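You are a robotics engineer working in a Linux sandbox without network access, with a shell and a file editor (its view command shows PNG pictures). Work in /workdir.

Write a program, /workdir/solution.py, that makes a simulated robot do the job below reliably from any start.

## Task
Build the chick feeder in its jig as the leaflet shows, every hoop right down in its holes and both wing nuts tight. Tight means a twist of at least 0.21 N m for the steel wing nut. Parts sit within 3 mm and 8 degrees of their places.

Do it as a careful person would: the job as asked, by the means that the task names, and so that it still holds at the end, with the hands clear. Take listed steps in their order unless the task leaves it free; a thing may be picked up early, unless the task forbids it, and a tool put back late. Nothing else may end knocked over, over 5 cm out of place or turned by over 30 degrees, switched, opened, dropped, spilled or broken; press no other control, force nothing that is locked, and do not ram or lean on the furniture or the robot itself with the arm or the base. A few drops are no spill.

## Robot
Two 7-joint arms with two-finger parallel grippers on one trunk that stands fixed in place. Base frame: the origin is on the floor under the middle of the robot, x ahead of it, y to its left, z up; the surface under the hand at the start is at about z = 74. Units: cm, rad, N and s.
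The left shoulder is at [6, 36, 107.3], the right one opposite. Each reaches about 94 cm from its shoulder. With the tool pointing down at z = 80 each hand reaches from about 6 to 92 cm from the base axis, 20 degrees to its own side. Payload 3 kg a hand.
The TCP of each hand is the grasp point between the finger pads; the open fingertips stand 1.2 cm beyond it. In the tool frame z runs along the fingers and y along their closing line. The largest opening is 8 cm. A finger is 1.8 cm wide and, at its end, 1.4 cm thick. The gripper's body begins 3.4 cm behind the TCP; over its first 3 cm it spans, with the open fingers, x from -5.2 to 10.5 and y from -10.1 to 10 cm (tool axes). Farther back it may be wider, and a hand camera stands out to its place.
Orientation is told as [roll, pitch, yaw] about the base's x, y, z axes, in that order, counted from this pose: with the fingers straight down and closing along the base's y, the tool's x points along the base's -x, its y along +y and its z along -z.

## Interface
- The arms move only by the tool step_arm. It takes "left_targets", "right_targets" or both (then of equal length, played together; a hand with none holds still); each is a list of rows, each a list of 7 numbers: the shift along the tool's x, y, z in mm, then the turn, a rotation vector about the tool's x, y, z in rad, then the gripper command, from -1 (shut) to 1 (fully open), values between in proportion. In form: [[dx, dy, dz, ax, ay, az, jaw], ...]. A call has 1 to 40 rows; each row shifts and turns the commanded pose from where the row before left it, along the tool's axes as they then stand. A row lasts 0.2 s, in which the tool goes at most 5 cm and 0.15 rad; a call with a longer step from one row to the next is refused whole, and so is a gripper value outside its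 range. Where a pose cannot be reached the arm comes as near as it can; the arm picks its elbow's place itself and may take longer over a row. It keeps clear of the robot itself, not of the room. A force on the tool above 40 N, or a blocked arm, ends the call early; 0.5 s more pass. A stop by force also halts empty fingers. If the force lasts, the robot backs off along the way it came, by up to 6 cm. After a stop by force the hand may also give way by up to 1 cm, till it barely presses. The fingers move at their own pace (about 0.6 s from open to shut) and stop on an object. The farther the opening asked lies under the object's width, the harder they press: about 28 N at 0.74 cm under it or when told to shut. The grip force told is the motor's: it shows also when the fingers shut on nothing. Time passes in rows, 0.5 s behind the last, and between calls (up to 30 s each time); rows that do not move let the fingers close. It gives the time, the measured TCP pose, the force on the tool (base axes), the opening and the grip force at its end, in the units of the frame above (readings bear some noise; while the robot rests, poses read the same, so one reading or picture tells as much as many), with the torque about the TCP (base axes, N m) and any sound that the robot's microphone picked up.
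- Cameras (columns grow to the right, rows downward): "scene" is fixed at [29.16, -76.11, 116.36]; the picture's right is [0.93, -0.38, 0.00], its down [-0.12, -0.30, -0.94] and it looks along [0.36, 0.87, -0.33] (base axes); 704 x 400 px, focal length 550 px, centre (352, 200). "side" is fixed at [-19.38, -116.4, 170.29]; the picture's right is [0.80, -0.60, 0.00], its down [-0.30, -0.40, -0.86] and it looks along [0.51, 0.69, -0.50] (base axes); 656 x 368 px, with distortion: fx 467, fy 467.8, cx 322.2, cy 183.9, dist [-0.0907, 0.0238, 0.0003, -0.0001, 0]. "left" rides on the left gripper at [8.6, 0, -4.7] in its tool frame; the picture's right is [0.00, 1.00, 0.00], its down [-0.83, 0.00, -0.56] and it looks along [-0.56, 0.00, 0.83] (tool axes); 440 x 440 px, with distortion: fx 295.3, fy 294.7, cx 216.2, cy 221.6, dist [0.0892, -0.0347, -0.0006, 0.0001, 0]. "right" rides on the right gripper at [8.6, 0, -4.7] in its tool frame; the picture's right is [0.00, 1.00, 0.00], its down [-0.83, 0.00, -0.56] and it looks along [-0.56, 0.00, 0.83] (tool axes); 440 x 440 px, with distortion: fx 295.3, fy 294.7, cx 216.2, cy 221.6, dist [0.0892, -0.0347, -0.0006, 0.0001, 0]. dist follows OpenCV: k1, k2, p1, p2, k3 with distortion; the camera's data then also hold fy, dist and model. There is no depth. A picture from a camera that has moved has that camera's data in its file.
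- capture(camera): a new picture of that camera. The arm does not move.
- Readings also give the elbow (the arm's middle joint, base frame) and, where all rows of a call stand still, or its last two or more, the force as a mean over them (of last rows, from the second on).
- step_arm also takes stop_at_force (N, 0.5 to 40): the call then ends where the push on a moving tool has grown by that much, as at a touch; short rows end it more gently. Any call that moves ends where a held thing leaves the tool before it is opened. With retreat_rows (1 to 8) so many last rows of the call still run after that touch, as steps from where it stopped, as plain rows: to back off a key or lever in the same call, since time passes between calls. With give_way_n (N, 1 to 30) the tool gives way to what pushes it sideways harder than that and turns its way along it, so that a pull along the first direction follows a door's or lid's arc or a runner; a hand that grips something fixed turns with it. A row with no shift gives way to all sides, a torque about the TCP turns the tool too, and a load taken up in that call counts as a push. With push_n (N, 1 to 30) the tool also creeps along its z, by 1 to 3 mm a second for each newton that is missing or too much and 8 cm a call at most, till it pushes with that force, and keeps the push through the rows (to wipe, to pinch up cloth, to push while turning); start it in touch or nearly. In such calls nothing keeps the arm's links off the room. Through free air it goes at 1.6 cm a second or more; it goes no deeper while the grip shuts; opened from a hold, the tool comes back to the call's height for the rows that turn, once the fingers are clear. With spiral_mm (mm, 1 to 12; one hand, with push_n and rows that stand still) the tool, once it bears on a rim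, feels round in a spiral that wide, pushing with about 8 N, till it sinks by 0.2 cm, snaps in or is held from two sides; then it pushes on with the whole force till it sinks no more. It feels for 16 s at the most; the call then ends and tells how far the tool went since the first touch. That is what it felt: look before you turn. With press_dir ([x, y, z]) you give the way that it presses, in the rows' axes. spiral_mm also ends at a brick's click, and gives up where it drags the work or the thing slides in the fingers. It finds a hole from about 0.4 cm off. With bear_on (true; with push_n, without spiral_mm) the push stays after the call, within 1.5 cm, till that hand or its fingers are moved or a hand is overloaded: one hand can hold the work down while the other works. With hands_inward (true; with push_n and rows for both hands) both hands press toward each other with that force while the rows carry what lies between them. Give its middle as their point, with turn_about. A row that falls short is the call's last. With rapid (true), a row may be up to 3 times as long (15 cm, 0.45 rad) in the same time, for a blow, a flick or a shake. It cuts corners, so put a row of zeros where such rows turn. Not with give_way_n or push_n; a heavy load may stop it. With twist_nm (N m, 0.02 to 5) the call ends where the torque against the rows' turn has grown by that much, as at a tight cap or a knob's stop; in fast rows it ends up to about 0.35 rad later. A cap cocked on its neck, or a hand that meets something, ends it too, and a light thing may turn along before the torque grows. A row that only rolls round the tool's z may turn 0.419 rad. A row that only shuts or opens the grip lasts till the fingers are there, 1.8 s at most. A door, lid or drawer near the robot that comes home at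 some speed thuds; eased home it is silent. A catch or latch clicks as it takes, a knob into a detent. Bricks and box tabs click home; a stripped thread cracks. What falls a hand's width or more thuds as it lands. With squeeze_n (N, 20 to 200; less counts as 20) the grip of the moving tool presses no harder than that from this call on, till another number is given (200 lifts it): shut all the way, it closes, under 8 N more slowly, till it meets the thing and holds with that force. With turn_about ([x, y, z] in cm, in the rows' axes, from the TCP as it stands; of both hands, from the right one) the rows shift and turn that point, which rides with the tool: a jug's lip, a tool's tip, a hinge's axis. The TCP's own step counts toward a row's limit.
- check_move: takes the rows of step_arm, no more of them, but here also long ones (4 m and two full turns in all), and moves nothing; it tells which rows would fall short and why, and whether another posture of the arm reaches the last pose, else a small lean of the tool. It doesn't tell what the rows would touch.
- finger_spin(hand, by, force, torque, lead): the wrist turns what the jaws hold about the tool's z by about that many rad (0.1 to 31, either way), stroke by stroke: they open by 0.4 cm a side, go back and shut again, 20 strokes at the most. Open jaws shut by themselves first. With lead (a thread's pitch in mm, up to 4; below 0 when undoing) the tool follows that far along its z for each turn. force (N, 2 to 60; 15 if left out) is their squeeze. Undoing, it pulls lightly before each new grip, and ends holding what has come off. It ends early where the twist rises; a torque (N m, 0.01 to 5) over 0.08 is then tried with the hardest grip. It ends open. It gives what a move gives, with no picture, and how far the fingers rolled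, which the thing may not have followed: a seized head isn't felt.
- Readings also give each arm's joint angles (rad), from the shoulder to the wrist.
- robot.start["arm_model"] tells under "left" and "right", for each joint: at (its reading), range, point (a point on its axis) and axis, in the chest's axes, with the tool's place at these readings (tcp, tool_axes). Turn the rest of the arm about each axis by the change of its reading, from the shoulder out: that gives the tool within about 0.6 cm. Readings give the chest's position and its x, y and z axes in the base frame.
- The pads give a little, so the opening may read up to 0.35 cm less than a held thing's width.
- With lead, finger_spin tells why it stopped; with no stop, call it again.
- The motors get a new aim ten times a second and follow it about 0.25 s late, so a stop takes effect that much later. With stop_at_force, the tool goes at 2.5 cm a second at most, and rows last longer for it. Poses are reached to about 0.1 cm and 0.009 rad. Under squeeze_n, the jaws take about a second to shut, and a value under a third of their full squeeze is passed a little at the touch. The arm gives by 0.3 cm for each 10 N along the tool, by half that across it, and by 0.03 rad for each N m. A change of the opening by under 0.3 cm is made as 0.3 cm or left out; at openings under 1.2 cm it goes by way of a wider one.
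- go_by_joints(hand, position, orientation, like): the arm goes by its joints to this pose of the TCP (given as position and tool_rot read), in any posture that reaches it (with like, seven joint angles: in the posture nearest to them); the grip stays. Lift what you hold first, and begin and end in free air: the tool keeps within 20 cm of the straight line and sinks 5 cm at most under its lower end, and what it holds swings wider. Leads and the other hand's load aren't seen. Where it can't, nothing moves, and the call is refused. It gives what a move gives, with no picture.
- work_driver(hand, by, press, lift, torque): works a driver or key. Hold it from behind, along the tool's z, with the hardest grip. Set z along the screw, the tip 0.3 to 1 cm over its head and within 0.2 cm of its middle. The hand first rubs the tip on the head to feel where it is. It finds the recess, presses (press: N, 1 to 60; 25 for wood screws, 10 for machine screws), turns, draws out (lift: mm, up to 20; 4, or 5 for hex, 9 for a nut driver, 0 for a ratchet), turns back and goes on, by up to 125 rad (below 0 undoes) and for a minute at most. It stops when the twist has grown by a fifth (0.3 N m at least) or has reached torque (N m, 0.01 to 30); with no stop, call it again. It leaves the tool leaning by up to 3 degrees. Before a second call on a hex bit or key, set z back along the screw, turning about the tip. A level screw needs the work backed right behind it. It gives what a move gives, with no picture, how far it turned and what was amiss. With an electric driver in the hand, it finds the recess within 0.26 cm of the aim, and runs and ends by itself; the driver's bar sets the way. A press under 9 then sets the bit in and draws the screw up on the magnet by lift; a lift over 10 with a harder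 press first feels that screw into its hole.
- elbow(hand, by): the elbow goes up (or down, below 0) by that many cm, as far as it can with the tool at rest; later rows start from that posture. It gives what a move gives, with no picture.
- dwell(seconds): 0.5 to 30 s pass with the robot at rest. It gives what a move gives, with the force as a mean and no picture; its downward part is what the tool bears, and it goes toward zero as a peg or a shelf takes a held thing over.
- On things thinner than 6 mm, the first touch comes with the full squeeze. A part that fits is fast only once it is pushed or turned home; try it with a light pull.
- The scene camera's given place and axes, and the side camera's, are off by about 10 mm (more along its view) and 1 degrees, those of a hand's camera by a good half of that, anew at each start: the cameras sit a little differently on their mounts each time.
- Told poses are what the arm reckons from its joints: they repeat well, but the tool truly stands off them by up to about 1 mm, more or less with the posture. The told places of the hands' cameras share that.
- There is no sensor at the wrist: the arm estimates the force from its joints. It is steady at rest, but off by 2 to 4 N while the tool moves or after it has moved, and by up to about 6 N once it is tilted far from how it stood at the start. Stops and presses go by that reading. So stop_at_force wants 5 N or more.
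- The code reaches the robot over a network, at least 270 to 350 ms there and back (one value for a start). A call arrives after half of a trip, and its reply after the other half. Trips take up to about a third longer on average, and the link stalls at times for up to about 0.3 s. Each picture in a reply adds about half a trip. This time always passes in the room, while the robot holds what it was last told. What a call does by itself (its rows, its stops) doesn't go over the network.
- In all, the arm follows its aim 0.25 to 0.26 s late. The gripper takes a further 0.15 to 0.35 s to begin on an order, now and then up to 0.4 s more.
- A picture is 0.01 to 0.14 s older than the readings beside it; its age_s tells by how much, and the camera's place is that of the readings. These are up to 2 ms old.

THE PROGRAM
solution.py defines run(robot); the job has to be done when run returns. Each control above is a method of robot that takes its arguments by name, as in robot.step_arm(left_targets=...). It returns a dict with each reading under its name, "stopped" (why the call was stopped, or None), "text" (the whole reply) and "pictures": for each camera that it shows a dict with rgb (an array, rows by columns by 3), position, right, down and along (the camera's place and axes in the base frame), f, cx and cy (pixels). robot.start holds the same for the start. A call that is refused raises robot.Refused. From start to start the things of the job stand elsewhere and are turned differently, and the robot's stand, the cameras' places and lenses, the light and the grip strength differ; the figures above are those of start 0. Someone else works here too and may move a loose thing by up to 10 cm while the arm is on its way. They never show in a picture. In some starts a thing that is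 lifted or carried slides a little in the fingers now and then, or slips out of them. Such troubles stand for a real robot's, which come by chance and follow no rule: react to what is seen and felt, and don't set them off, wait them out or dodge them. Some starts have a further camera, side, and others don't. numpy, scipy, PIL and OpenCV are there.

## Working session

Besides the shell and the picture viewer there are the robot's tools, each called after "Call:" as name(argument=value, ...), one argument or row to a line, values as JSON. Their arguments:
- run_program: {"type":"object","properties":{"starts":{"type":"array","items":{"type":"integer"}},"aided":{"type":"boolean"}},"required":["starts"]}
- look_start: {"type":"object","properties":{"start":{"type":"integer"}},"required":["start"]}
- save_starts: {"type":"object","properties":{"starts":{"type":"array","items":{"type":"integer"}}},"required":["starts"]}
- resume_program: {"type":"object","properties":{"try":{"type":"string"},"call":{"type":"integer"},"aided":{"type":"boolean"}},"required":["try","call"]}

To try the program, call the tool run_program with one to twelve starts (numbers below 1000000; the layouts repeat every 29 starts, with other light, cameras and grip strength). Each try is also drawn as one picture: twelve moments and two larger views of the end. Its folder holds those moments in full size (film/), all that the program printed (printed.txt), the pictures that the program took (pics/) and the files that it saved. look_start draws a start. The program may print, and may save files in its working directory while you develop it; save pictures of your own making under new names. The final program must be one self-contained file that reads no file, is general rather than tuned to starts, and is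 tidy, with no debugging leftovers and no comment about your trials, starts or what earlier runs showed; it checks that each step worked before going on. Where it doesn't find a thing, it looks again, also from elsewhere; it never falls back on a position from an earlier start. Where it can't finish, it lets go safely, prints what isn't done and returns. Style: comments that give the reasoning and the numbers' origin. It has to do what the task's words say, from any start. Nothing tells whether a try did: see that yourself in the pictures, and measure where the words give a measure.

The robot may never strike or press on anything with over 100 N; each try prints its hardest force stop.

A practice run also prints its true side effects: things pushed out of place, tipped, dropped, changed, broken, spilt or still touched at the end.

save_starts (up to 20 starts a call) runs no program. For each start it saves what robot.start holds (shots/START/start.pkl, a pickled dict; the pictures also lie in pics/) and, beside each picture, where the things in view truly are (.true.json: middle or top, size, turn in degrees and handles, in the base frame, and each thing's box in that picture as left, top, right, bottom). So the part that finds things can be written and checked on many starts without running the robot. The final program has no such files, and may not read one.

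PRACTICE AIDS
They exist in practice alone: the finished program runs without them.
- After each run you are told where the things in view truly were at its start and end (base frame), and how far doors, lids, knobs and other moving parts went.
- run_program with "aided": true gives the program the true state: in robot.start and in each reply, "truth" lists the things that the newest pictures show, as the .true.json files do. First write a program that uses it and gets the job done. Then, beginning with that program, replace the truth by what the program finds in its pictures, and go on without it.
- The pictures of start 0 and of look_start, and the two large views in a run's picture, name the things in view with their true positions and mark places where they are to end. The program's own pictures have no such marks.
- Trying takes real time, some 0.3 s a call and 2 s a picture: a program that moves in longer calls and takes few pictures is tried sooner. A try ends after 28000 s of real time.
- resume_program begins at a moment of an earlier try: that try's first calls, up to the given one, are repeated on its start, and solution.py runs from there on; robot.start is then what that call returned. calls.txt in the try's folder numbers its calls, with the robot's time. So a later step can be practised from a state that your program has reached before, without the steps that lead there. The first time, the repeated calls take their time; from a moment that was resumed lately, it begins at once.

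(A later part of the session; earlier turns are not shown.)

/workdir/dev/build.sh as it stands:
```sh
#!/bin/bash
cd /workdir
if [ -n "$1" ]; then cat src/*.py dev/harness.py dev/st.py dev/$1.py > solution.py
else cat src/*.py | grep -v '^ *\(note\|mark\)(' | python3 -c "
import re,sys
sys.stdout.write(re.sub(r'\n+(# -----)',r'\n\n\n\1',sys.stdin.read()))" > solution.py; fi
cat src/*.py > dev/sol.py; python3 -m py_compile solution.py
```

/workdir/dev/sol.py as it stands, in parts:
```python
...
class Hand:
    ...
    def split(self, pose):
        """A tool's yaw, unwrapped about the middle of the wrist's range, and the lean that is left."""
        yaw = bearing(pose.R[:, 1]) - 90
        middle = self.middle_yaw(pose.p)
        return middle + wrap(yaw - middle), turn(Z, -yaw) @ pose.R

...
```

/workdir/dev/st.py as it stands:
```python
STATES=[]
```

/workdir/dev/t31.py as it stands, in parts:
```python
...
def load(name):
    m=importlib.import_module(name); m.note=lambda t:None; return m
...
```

View /workdir/runs/061_start240/film.png

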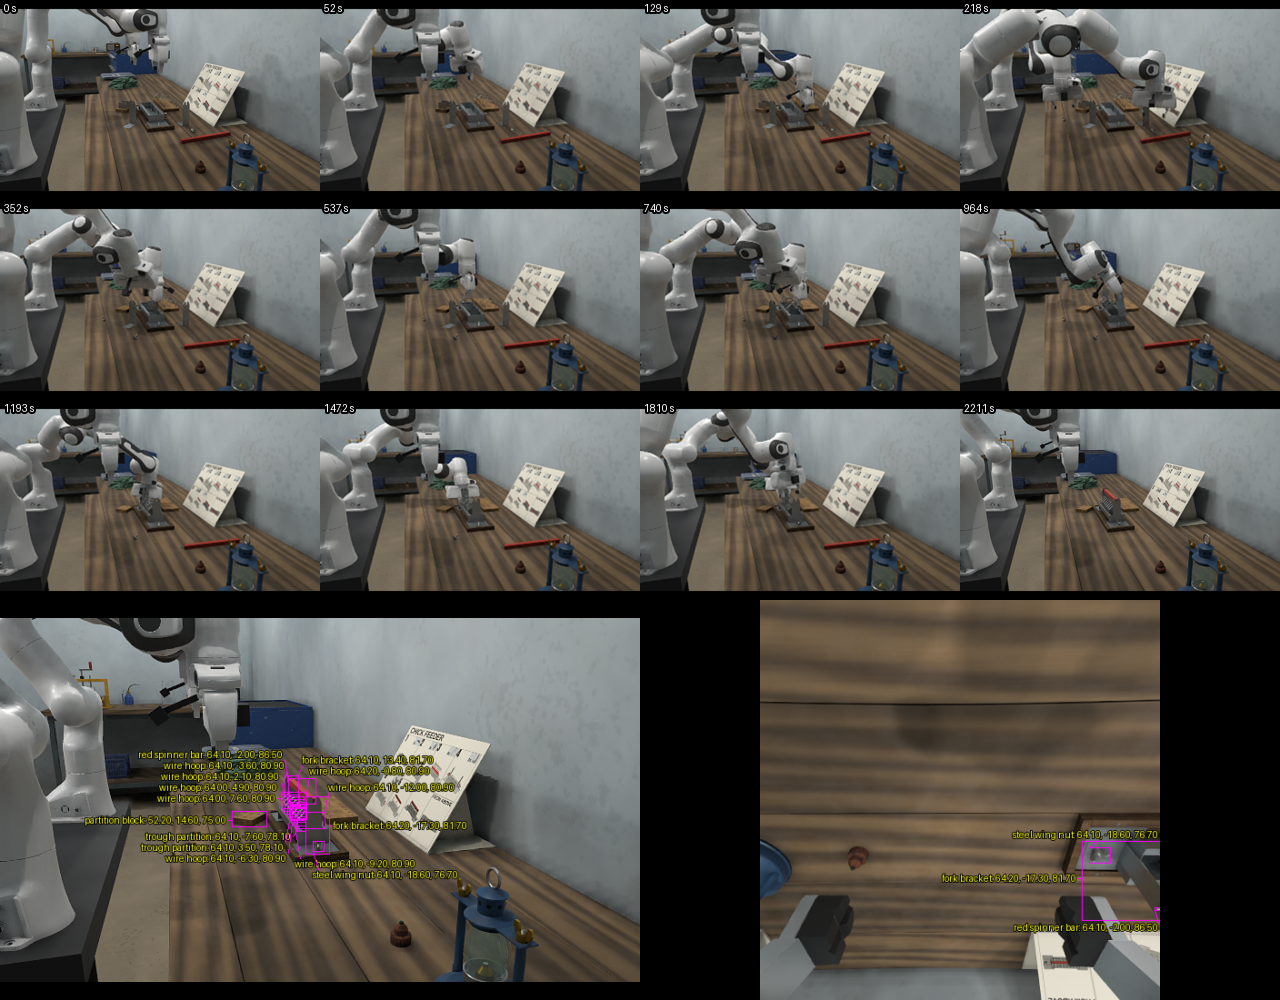

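```bash
cd /workdir && cat dev/e20.py | head -30; dev/build.sh e20; ls runs/061_start240/pics | sed -n '1,4p'; python3 - <<'EOF'
import re
L=[l.split() for l in open('/workdir/runs/061_start240/calls.txt')]
print([(l[0],l[1]) for l in L if l[-1]=='capture' and 800<float(l[1])<1150])
EOF
```

```text
# the real job, from the start or from a restored state
BB=[None]; DEPTH=[0]; SKIP=[0,99]
_persist=persist
def dev_persist(B,step):
    BB[0]=B
    if DEPTH[0]==0:
        SKIP[0]-=1
        if SKIP[0]>=0: return
        SKIP[1]-=1
        if SKIP[1]<0: raise Trouble('enough')
    DEPTH[0]+=1
    try: return _persist(B,step)
    finally: DEPTH[0]-=1
_find_again=find_again
def dev_find_again(B,t):
    mark(B,'mishap:%d'%(B.things.index(t) if t in B.things else -1)); print('  at',np.round(t.pose.p,1),'t',NOW[0]); return _find_again(B,t)
def main(robot):
    global persist,Bench,find_again
    persist=dev_persist; find_again=dev_find_again
    if robot.start['time_s']>1:
        S=min(STATES,key=lambda S:abs(S['t']-robot.start['time_s'])); B=restore(robot,S); Bench=lambda r:B
        n=sum(t.seat is not None for t in B.things)-1
        SKIP[0]=(2+n if n or all(t.part is NUT for t in B.things if t.name=='nut') else 1); SKIP[1]=S['n']
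        if S['label'].startswith('mishap:'):
            try: _find_again(B,B.things[int(S['label'][7:])])
            except Trouble as e: print(e); return
    job(robot)
    B=BB[0]
    B.left.look(); print([t['tilt'] for t in truths(B.left,'hoop')], NOW[0])
000_left.json
000_left.png
000_right.json
000_right.png
[('442', '807.4'), ('447', '815.6'), ('451', '823.1'), ('453', '825.8'), ('459', '835.7'), ('462', '839.4'), ('466', '845.3'), ('471', '852.2'), ('475', '857.6'), ('479', '863.9'), ('485', '873.2'), ('487', '876.4'), ('491', '882.6'), ('495', '889.1'), ('499', '895.6'), ('503', '902.2'), ('507', '909.0'), ('511', '915.7'), ('515', '922.0'), ('519', '928.6'), ('526', '940.8'), ('531', '950.3'), ('534', '955.2'), ('537', '960.5'), ('544', '974.8'), ('546', '977.5'), ('548', '981.2'), ('550', '986.9'), ('552', '991.0'), ('554', '993.4'), ('556', '995.3'), ('558', '997.4'), ('560', '1009.4'), ('562', '1013.2'), ('564', '1018.8'), ('566', '1030.2'), ('568', '1031.9'), ('573', '1039.5'), ('577', '1044.8'), ('579', '1047.5'), ('586', '1061.4'), ('588', '1064.5'), ('590', '1068.2'), ('593', '1076.6'), ('596', '1084.6'), ('601', '1091.0'), ('605', '1101.6'), ('607', '1103.7'), ('615', '1116.6')]
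```

Call:
run_program(
  starts=[240],
  aided=true,
)

```text
start 240: the program ran to its end; ended at 1958 s after 1019 calls; force stops 0; side effects: none; picture: runs/062_start240/film.png
truly, at the start (base frame, cm): trough partition middle [53.3, 16.1, 77.2], turned -128.0 degrees; trough partition middle [50.8, 12.9, 77.2], turned -128.0 degrees; wire hoop middle [78.7, 29.3, 77.5], turned -91.0 degrees; wire hoop middle [78.6, 26.0, 77.5], turned -91.0 degrees; wire hoop middle [78.6, 22.8, 77.5], turned -91.0 degrees; wire hoop middle [78.5, 19.6, 77.5], turned -91.0 degrees; wire hoop middle [78.5, 16.4, 77.5], turned -91.0 degrees; wire hoop middle [78.4, 13.3, 77.5], turned -91.0 degrees; wire hoop middle [78.3, 10.0, 77.5], turned -91.0 degrees; wire hoop middle [78.3, 6.9, 77.5], turned -91.0 degrees; fork bracket middle [76.8, -16.3, 80.2], turned 107.0 degrees; fork bracket middle [50.8, -11.7, 80.2], turned -136.0 degrees; red spinner bar middle [80.1, -36.7, 74.8], turned -174.0 degrees; steel wing nut middle [72.8, 0.0, 74.7], turned -117.0 degrees; steel wing nut middle [78.1, -27.4, 74.7], turned 47.0 degrees; feeder trough middle [64.0, -2.0, 77.3], turned -90.0 degrees
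truly, at the end (base frame, cm): trough partition middle [64.1, -7.6, 78.1], turned 90.0 degrees; trough partition middle [64.1, 3.6, 78.1], turned -90.0 degrees; wire hoop middle [64.0, 7.7, 80.9], turned -90.0 degrees; wire hoop middle [64.0, 4.9, 80.9], turned -90.0 degrees; wire hoop middle [64.1, 2.1, 80.9], turned -90.0 degrees; wire hoop middle [64.1, -0.7, 80.9], turned -90.0 degrees; wire hoop middle [64.1, -3.5, 80.9], turned -90.0 degrees; wire hoop middle [64.2, -6.3, 80.9], turned -90.0 degrees; wire hoop middle [64.2, -9.1, 80.9], turned 90.0 degrees; wire hoop middle [64.0, -11.9, 80.9], turned 90.0 degrees; fork bracket middle [64.1, 13.4, 81.7], turned 90.0 degrees; fork bracket middle [64.0, -17.3, 81.7], turned -89.0 degrees; red spinner bar middle [64.0, -2.0, 86.5], turned -90.0 degrees; steel wing nut middle [64.1, 14.6, 76.7], turned 124.0 degrees; steel wing nut middle [64.1, -18.6, 76.7], turned -53.0 degrees; partition block middle [52.1, 14.5, 75.0], turned -129.0 degrees
the chick feeder is built
[1, 1, 0, 2, 0, 1, 0, 0] 1957.1
```

```bash
cd /workdir && cp dev/final_v2.py solution.py && cmp solution.py runs/061_start240/solution.py && echo restored; ls runs/061_start240/pics | tail -4; cat runs/061_start240/pics/$(ls runs/061_start240/pics | grep json | sed -n 150p) | head -c 700; echo; python3 - <<'EOF'
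import glob,json,numpy as np
from PIL import Image,ImageDraw
d='/workdir/runs/061_start240'
caps=[l.split() for l in open(d+'/calls.txt') if l.split()[-1]=='capture']
P=sorted(p for p in glob.glob(d+'/pics/*.png') if not p.split('/')[-1].startswith('000_'))
print(len(caps),len(P))
sel=[(c,p) for c,p in zip(caps,P) if 800<float(c[1])<1080]
for c,p in sel:
    j=json.load(open(p[:-4]+'.json')); print(c[0],c[1],p.split('/')[-1],np.round(j['position'],2),np.round(j['along'],2))
EOF
```

```text
restored
976_right.json
976_right.png
995_right.json
995_right.png
{"position": [68.55, 19.99, 84.69], "right": [0.0209, 0.9998, -0.0069], "down": [0.8263, -0.0134, 0.5631], "along": [0.5629, -0.0175, -0.8264], "f": 295.3, "cx": 216.2, "cy": 221.6, "fy": 294.7, "dist": [0.0892, -0.0347, -0.0006, 0.0001, 0], "model": "radial", "age_s": 0.038}
274 274
442 807.4 310_left.png [54.27  2.71 91.48] [ 0.56 -0.02 -0.83]
447 815.6 311_right.png [ 47.93 -18.24  96.84] [ 0.54  0.68 -0.5 ]
451 823.1 314_left.png [68.49 13.77 91.64] [ 0.56 -0.01 -0.82]
453 825.8 316_left.png [68.7  19.9  88.49] [ 0.56 -0.01 -0.82]
459 835.7 322_left.png [68.55 19.99 84.69] [ 0.56 -0.02 -0.83]
462 839.4 328_left.png [54.1  -0.46 91.85] [ 0.56  0.   -0.83]
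466 845.3 329_right.png [ 48.07 -20.99  96.83] [ 0.53  0.69 -0.49]
471 852.2 331_left.png [54.19 -0.47 90.38] [ 0.56  0.   -0.83]
475 857.6 332_right.png [ 48.07 -20.99  96.83] [ 0.53  0.69 -0.49]
479 863.9 341_left.png [5.408e+01 5.000e-02 9.145e+01] [ 0.57 -0.03 -0.82]
485 873.2 342_right.png [ 48.05 -20.99  96.84] [ 0.53  0.69 -0.49]
487 876.4 345_left.png [68.49 10.71 91.53] [ 0.56 -0.01 -0.83]
491 882.6 348_left.png [68.64 16.77 88.48] [ 0.56 -0.01 -0.83]
495 889.1 352_left.png [68.56 16.85 84.59] [ 0.56 -0.01 -0.83]
499 895.6 357_left.png [54.14 -3.19 91.75] [ 0.56 -0.   -0.83]
503 902.2 358_right.png [ 47.91 -23.91  96.89] [ 0.54  0.68 -0.5 ]
507 909.0 360_left.png [54.12 -3.21 90.02] [ 0.57 -0.   -0.82]
511 915.7 361_right.png [ 47.9  -23.91  96.91] [ 0.54  0.68 -0.5 ]
515 922.0 371_left.png [54.3  -2.88 91.57] [ 0.55 -0.02 -0.84]
519 928.6 372_right.png [ 47.89 -23.91  96.91] [ 0.54  0.68 -0.5 ]
526 940.8 375_left.png [68.45  7.73 91.52] [ 0.56 -0.01 -0.83]
531 950.3 377_left.png [68.54 13.65 88.49] [ 0.56 -0.01 -0.83]
534 955.2 381_left.png [68.37 13.64 84.68] [ 0.56 -0.02 -0.83]
537 960.5 387_left.png [54.03 -5.92 91.74] [ 0.56  0.   -0.83]
544 974.8 388_right.png [ 48.   -26.65  96.83] [ 0.53  0.68 -0.5 ]
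546 977.5 390_left.png [54.   -5.92 90.05] [ 0.57 -0.01 -0.82]
548 981.2 391_right.png [ 47.99 -26.67  96.83] [ 0.53  0.68 -0.5 ]
550 986.9 400_left.png [54.14 -5.52 91.55] [ 0.55 -0.03 -0.83]
552 991.0 401_right.png [ 47.99 -26.67  96.83] [ 0.53  0.68 -0.5 ]
554 993.4 404_left.png [85.81 16.02 91.55] [-0.56  0.01 -0.83]
556 995.3 406_left.png [85.64  9.94 88.48] [-0.56  0.01 -0.83]
558 997.4 411_left.png [85.55 10.1  84.78] [-0.56  0.02 -0.83]
560 1009.4 416_left.png [56.94 -8.74 91.89] [ 0.56 -0.01 -0.83]
562 1013.2 417_right.png [ 49.07 -28.01  95.85] [ 0.54  0.68 -0.5 ]
564 1018.8 419_left.png [56.8  -8.91 90.38] [ 0.57 -0.   -0.82]
566 1030.2 420_right.png [ 49.07 -28.01  95.85] [ 0.54  0.68 -0.5 ]
568 1031.9 430_left.png [56.88 -8.34 91.42] [ 0.56 -0.03 -0.83]
573 1039.5 431_right.png [ 49.07 -28.01  95.85] [ 0.54  0.68 -0.5 ]
577 1044.8 434_left.png [85.63 12.97 91.6 ] [-0.56  0.01 -0.83]
579 1047.5 436_left.png [85.57  6.96 88.55] [-0.56  0.01 -0.83]
586 1061.4 440_left.png [85.47  6.94 84.69] [-0.56  0.01 -0.83]
588 1064.5 445_left.png [ 56.93 -11.63  91.67] [ 0.56 -0.   -0.83]
590 1068.2 446_right.png [ 48.99 -30.96  95.84] [ 0.54  0.68 -0.49]
593 1076.6 448_left.png [ 56.9  -11.61  90.33] [ 0.56 -0.01 -0.83]
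```

```bash
cd /workdir && cmp solution.py dev/final_v2.py && echo identical && wc -l solution.py && python3 dev/lint.py 2>&1 | tail -5; ls runs | tail -8; sed -n 1,80p dev/state.py
```

```text
identical
2536 solution.py
2537 lines; over 130: []
061_start240
061_start241
061_start242
061_start243
061_start244
061_start245
061_start246
062_start240
"""state.py run start: lists marks.  state.py run:start:mark[:nsteps] ...: writes dev/st.py"""
import sys,pickle,glob,re
def get(run,s):
    d=glob.glob(f'/workdir/runs/{int(run):03d}*_start{s}')[0]
    M=pickle.load(open(d+'/marks.pkl','rb')); calls=[]
    for l in open(d+'/calls.txt'):
        m=re.match(r'\s*(\d+)\D+?([\d.]+)',l)
        if m: calls.append((int(m[1]),float(m[2])))
    return d,M,lambda t:max([n for n,u in calls if u<=t+0.051],default=None)
if ':' not in sys.argv[1]:
    d,M,callno=get(*sys.argv[1:3]); print(' | '.join(f"{i}:{m['label']}@{callno(m['t'])}" for i,m in enumerate(M)))
else:
    out=[]
    for a in sys.argv[1:]:
        a=a.split(':'); d,M,callno=get(*a[:2]); m=M[int(a[2])]; m['n']=int(a[3]) if len(a)>3 else 99; out.append(m); print(d.split('/')[-1],m['label'],'call',callno(m['t']),m['t'])
    open('/workdir/dev/st.py','w').write('STATES='+repr(out).replace('np.float64','float')+'\n')
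```

Call:
run_program(
  starts=[247,248,249,250,251],
)

```text
start 247: the program ran to its end; ended at 1991 s after 902 calls; force stops 0; side effects: none; picture: runs/063_start247/film.png
truly, at the start (base frame, cm): trough partition middle [48.5, 25.4, 77.2], turned -91.0 degrees; trough partition middle [48.4, 21.4, 77.2], turned -91.0 degrees; wire hoop middle [77.3, 32.9, 77.5], turned -102.0 degrees; wire hoop middle [76.6, 29.6, 77.5], turned -102.0 degrees; wire hoop middle [75.9, 26.5, 77.5], turned -102.0 degrees; wire hoop middle [75.3, 23.4, 77.5], turned -102.0 degrees; wire hoop middle [74.6, 20.3, 77.5], turned -102.0 degrees; wire hoop middle [74.0, 17.2, 77.5], turned -102.0 degrees; wire hoop middle [73.3, 14.0, 77.5], turned -102.0 degrees; wire hoop middle [72.6, 11.0, 77.5], turned -102.0 degrees; fork bracket middle [46.1, -32.8, 80.2], turned -93.0 degrees; fork bracket middle [57.8, -29.6, 80.2], turned -163.0 degrees; red spinner bar middle [79.1, -10.2, 74.8], turned -97.0 degrees; steel wing nut middle [69.0, 2.9, 74.7], turned -76.0 degrees; steel wing nut middle [70.4, -12.5, 74.7], turned 11.0 degrees; feeder trough middle [59.0, 3.0, 77.3], turned -90.0 degrees
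truly, at the end (base frame, cm): trough partition middle [58.9, 8.6, 78.1], turned -90.0 degrees; trough partition middle [58.9, -2.7, 78.1], turned -90.0 degrees; wire hoop middle [58.8, 13.1, 80.9], turned -90.0 degrees; wire hoop middle [58.8, 10.3, 80.9], turned -90.0 degrees; wire hoop middle [58.8, 7.5, 80.9], turned -90.0 degrees; wire hoop middle [58.8, 4.7, 80.9], turned -90.0 degrees; wire hoop middle [58.8, 1.9, 80.9], turned -90.0 degrees; wire hoop middle [58.8, -0.9, 80.9], turned -90.0 degrees; wire hoop middle [58.9, -4.3, 80.9], turned -90.0 degrees; wire hoop middle [58.9, -7.0, 80.9], turned -90.0 degrees; fork bracket middle [58.9, -12.4, 81.7], turned -88.0 degrees; fork bracket middle [59.0, 18.3, 81.7], turned 92.0 degrees; red spinner bar middle [79.1, -10.2, 74.8], turned -97.0 degrees; steel wing nut middle [58.9, 19.6, 76.7], turned -45.0 degrees; steel wing nut middle [58.6, -11.3, 76.3], turned 12.0 degrees; partition block middle [48.5, 23.4, 75.0], turned -91.0 degrees
the nut slipped out of the jaws: looking again
the nut is out of the hand's reach: looking again
the nut is out of the hand's reach: looking again
the nut is out of the hand's reach: looking again
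the nut is out of the hand's reach: looking again
the nut is out of the hand's reach: looking again
the nut is out of the hand's reach: looking again
the nut is out of the hand's reach: looking again
a step went wrong 8 times.  Not done: right wing nut, spinner bar

start 248: the program ran to its end; ended at 2223 s after 1125 calls; force stops 0; side effects: none; picture: runs/063_start248/film.png
truly, at the start (base frame, cm): trough partition middle [58.5, 25.9, 77.2], turned -63.0 degrees; trough partition middle [60.3, 22.4, 77.2], turned -63.0 degrees; wire hoop middle [74.9, 14.9, 77.5], turned -94.0 degrees; wire hoop middle [74.6, 11.6, 77.5], turned -94.0 degrees; wire hoop middle [74.4, 8.4, 77.5], turned -94.0 degrees; wire hoop middle [74.2, 5.2, 77.5], turned -94.0 degrees; wire hoop middle [74.0, 2.0, 77.5], turned -94.0 degrees; wire hoop middle [73.7, -1.1, 77.5], turned -94.0 degrees; wire hoop middle [73.5, -4.4, 77.5], turned -94.0 degrees; wire hoop middle [73.3, -7.5, 77.5], turned -94.0 degrees; fork bracket middle [56.5, -40.9, 80.2], turned 141.0 degrees; fork bracket middle [48.9, -24.6, 80.2], turned 172.0 degrees; red spinner bar middle [76.2, -26.4, 74.8], turned 94.0 degrees; steel wing nut middle [67.8, -16.3, 74.7], turned 38.0 degrees; steel wing nut middle [69.8, -21.4, 74.7], turned 101.0 degrees; partition block middle [59.4, 24.1, 75.0], turned -63.0 degrees
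truly, at the end (base frame, cm): trough partition middle [59.1, -1.4, 78.1], turned -90.0 degrees; trough partition middle [59.0, -12.6, 78.1], turned -90.0 degrees; wire hoop middle [59.1, 2.7, 80.9], turned -90.0 degrees; wire hoop middle [59.0, -0.1, 80.9], turned -90.0 degrees; wire hoop middle [59.1, -2.9, 80.9], turned -90.0 degrees; wire hoop middle [59.1, -5.7, 80.9], turned -90.0 degrees; wire hoop middle [59.2, -8.5, 80.9], turned -90.0 degrees; wire hoop middle [59.2, -11.3, 80.9], turned -90.0 degrees; wire hoop middle [59.1, -14.1, 80.9], turned -90.0 degrees; wire hoop middle [59.1, -16.9, 80.9], turned -90.0 degrees; fork bracket middle [59.2, 8.4, 81.7], turned 93.0 degrees; fork bracket middle [59.0, -22.3, 81.7], turned -89.0 degrees; red spinner bar middle [59.2, -6.9, 86.5], turned -91.0 degrees; steel wing nut middle [59.1, 9.6, 76.7], turned 113.0 degrees; steel wing nut middle [59.1, -23.6, 76.7], turned 113.0 degrees; partition block middle [59.4, 24.1, 75.0], turned -63.0 degrees
the nut slipped out of the jaws: looking again
the chick feeder is built

start 249: the program ran to its end; ended at 2083 s after 1094 calls; force stops 0; side effects: none; picture: runs/063_start249/film.png
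truly, at the start (base frame, cm): trough partition middle [55.4, 24.4, 77.2], turned -88.0 degrees; trough partition middle [55.6, 20.4, 77.2], turned -88.0 degrees; wire hoop middle [74.5, 20.0, 77.5], turned -97.0 degrees; wire hoop middle [74.1, 16.8, 77.5], turned -97.0 degrees; wire hoop middle [73.7, 13.6, 77.5], turned -97.0 degrees; wire hoop middle [73.3, 10.4, 77.5], turned -97.0 degrees; wire hoop middle [72.9, 7.2, 77.5], turned -97.0 degrees; wire hoop middle [72.5, 4.2, 77.5], turned -97.0 degrees; wire hoop middle [72.1, 0.9, 77.5], turned -97.0 degrees; wire hoop middle [71.7, -2.2, 77.5], turned -97.0 degrees; fork bracket middle [57.2, -35.3, 80.2], turned -85.0 degrees; fork bracket middle [63.8, -44.9, 80.2], turned -156.0 degrees; red spinner bar middle [42.4, -21.2, 74.8], turned 71.0 degrees; steel wing nut middle [75.3, -14.9, 74.7], turned -77.0 degrees; steel wing nut middle [69.7, -32.5, 74.7], turned 132.0 degrees; feeder trough middle [59.0, -7.0, 77.3], turned -90.0 degrees
truly, at the end (base frame, cm): trough partition middle [59.0, -1.5, 78.1], turned -90.0 degrees; trough partition middle [59.1, -12.6, 78.1], turned -90.0 degrees; wire hoop middle [59.0, 2.7, 80.9], turned -90.0 degrees; wire hoop middle [59.0, -0.1, 80.9], turned -90.0 degrees; wire hoop middle [59.1, -2.9, 80.9], turned -90.0 degrees; wire hoop middle [59.1, -5.7, 80.9], turned -90.0 degrees; wire hoop middle [59.2, -8.5, 80.9], turned -90.0 degrees; wire hoop middle [59.2, -11.3, 80.9], turned -90.0 degrees; wire hoop middle [59.2, -14.1, 80.9], turned -90.0 degrees; wire hoop middle [59.1, -16.9, 80.9], turned -90.0 degrees; fork bracket middle [59.1, -22.3, 81.7], turned -90.0 degrees; fork bracket middle [59.1, 8.3, 81.7], turned 89.0 degrees; red spinner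 bar middle [59.0, -7.1, 86.5], turned 90.0 degrees; steel wing nut middle [59.1, -23.6, 76.7], turned 133.0 degrees; steel wing nut middle [59.1, 9.6, 76.7], turned 129.0 degrees; partition block middle [55.5, 22.4, 75.0], turned -87.0 degrees
the hoop leaned against its neighbour: looking again
the chick feeder is built

start 250: the program ran to its end; ended at 2216 s after 1121 calls; force stops 0; side effects: none; picture: runs/063_start250/film.png
truly, at the start (base frame, cm): trough partition middle [51.4, 26.5, 77.2], turned -103.0 degrees; trough partition middle [50.5, 22.6, 77.2], turned -103.0 degrees; wire hoop middle [75.7, 28.0, 77.5], turned -88.0 degrees; wire hoop middle [75.9, 24.6, 77.5], turned -88.0 degrees; wire hoop middle [76.0, 21.4, 77.5], turned -88.0 degrees; wire hoop middle [76.1, 18.3, 77.5], turned -88.0 degrees; wire hoop middle [76.2, 15.1, 77.5], turned -88.0 degrees; wire hoop middle [76.4, 12.0, 77.5], turned -88.0 degrees; wire hoop middle [76.5, 8.7, 77.5], turned -88.0 degrees; wire hoop middle [76.6, 5.6, 77.5], turned -88.0 degrees; fork bracket middle [45.5, -14.9, 80.2], turned 43.0 degrees; fork bracket middle [61.7, -29.9, 80.2], turned 83.0 degrees; red spinner bar middle [78.9, -23.6, 74.8], turned -86.0 degrees; steel wing nut middle [67.1, -10.3, 74.7], turned -78.0 degrees; steel wing nut middle [72.1, -3.6, 75.0], turned -75.0 degrees; feeder trough middle [59.0, -2.0, 77.3], turned -90.0 degrees
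truly, at the end (base frame, cm): trough partition middle [59.2, 3.7, 78.1], turned -90.0 degrees; trough partition middle [59.2, -7.5, 78.1], turned -90.0 degrees; wire hoop middle [59.0, 7.8, 80.9], turned -90.0 degrees; wire hoop middle [59.0, 5.0, 80.9], turned -90.0 degrees; wire hoop middle [59.1, 2.2, 80.9], turned -90.0 degrees; wire hoop middle [59.1, -0.6, 80.9], turned -90.0 degrees; wire hoop middle [59.2, -3.4, 80.9], turned -90.0 degrees; wire hoop middle [59.2, -6.2, 80.9], turned -90.0 degrees; wire hoop middle [59.2, -9.0, 80.9], turned -90.0 degrees; wire hoop middle [59.1, -11.8, 80.9], turned -90.0 degrees; fork bracket middle [59.1, -17.2, 81.7], turned -90.0 degrees; fork bracket middle [59.1, 13.5, 81.7], turned 90.0 degrees; red spinner bar middle [59.1, -1.9, 86.5], turned -90.0 degrees; steel wing nut middle [59.1, -18.5, 76.7], turned -49.0 degrees; steel wing nut middle [59.1, 14.7, 76.7], turned -53.0 degrees; partition block middle [50.9, 24.7, 75.0], turned -103.0 degrees
the nut is not where it was: looking again
the nut slipped out of the jaws: looking again
the nut could not be reached without touching something: looking again
the chick feeder is built

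start 251: the program ran to its end; ended at 2219 s after 1159 calls; force stops 0; side effects: none; picture: runs/063_start251/film.png
truly, at the start (base frame, cm): trough partition middle [55.7, 31.9, 77.2], turned -106.0 degrees; trough partition middle [54.6, 28.1, 77.2], turned -106.0 degrees; wire hoop middle [75.7, 26.7, 77.5], turned -97.0 degrees; wire hoop middle [75.3, 23.4, 77.5], turned -97.0 degrees; wire hoop middle [75.0, 20.2, 77.5], turned -97.0 degrees; wire hoop middle [74.6, 17.0, 77.5], turned -97.0 degrees; wire hoop middle [74.2, 13.9, 77.5], turned -97.0 degrees; wire hoop middle [73.8, 10.8, 77.5], turned -97.0 degrees; wire hoop middle [73.4, 7.5, 77.5], turned -97.0 degrees; wire hoop middle [73.0, 4.4, 77.5], turned -97.0 degrees; fork bracket middle [71.6, -24.3, 80.2], turned 28.0 degrees; fork bracket middle [47.0, -16.7, 80.2], turned 71.0 degrees; red spinner bar middle [78.0, -20.1, 74.8], turned -90.0 degrees; steel wing nut middle [68.3, -6.1, 74.7], turned 16.0 degrees; steel wing nut middle [72.2, -14.7, 74.7], turned -121.0 degrees; partition block middle [55.2, 30.0, 75.0], turned -106.0 degrees
truly, at the end (base frame, cm): trough partition middle [59.1, -7.5, 78.1], turned -90.0 degrees; trough partition middle [59.1, 3.7, 78.1], turned -90.0 degrees; wire hoop middle [59.1, 7.8, 80.9], turned -90.0 degrees; wire hoop middle [59.0, 5.0, 80.9], turned -90.0 degrees; wire hoop middle [59.0, 2.1, 80.9], turned -90.0 degrees; wire hoop middle [59.1, -0.6, 80.9], turned -90.0 degrees; wire hoop middle [59.2, -3.4, 80.9], turned -90.0 degrees; wire hoop middle [59.2, -6.2, 80.9], turned -90.0 degrees; wire hoop middle [59.2, -9.0, 80.9], turned -90.0 degrees; wire hoop middle [59.1, -11.8, 80.9], turned -90.0 degrees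; fork bracket middle [59.0, -17.2, 81.7], turned -89.0 degrees; fork bracket middle [59.0, 13.4, 81.7], turned 89.0 degrees; red spinner bar middle [59.0, -1.9, 86.5], turned -90.0 degrees; steel wing nut middle [59.1, 14.7, 76.7], turned 125.0 degrees; steel wing nut middle [59.1, -18.5, 76.7], turned -47.0 degrees; partition block middle [55.2, 30.0, 75.0], turned -106.0 degrees
the chick feeder is built
```

View /workdir/runs/063_start247/film.png

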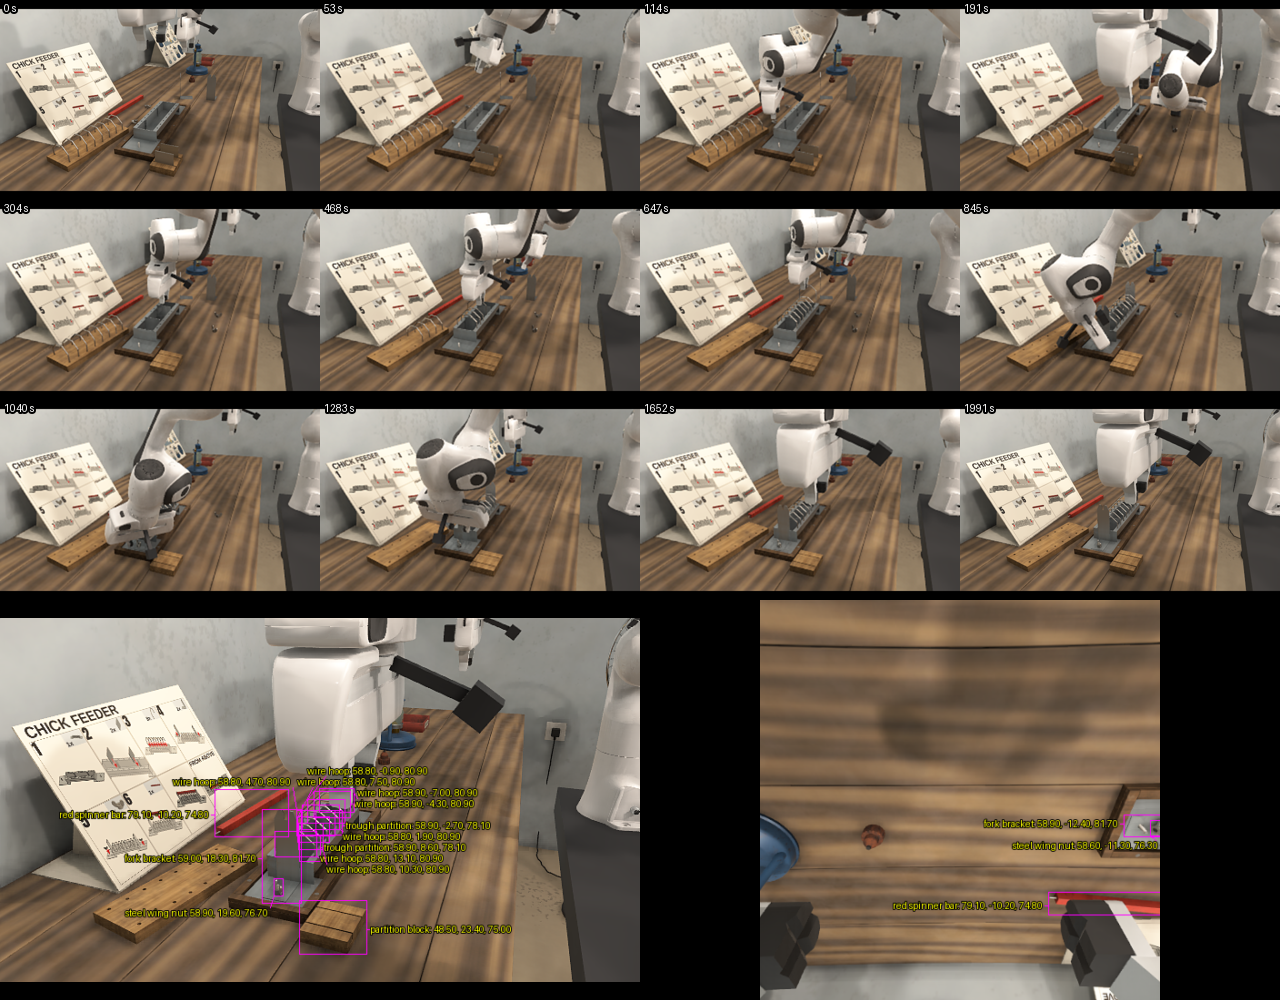

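```bash
cd /workdir; wc -l src/*; ls runs/063_start247 runs/063_start247/film
```

```text
   120 src/10_base.py
   131 src/20_view.py
   144 src/25_edges.py
   180 src/30_hand.py
   146 src/35_parts.py
   129 src/40_trough.py
   142 src/50_bench.py
   228 src/55_search.py
   169 src/57_lost.py
   567 src/60_handle.py
   279 src/70_nuts.py
   198 src/75_recover.py
   133 src/90_run.py
  2566 total
runs/063_start247:
calls.txt
film
film.png
pics
printed.txt
solution.py

runs/063_start247/film:
00_0s.png
01_53s.png
02_114s.png
03_191s.png
04_304s.png
05_468s.png
06_647s.png
07_845s.png
08_1040s.png
09_1283s.png
10_1652s.png
11_1991s.png
```

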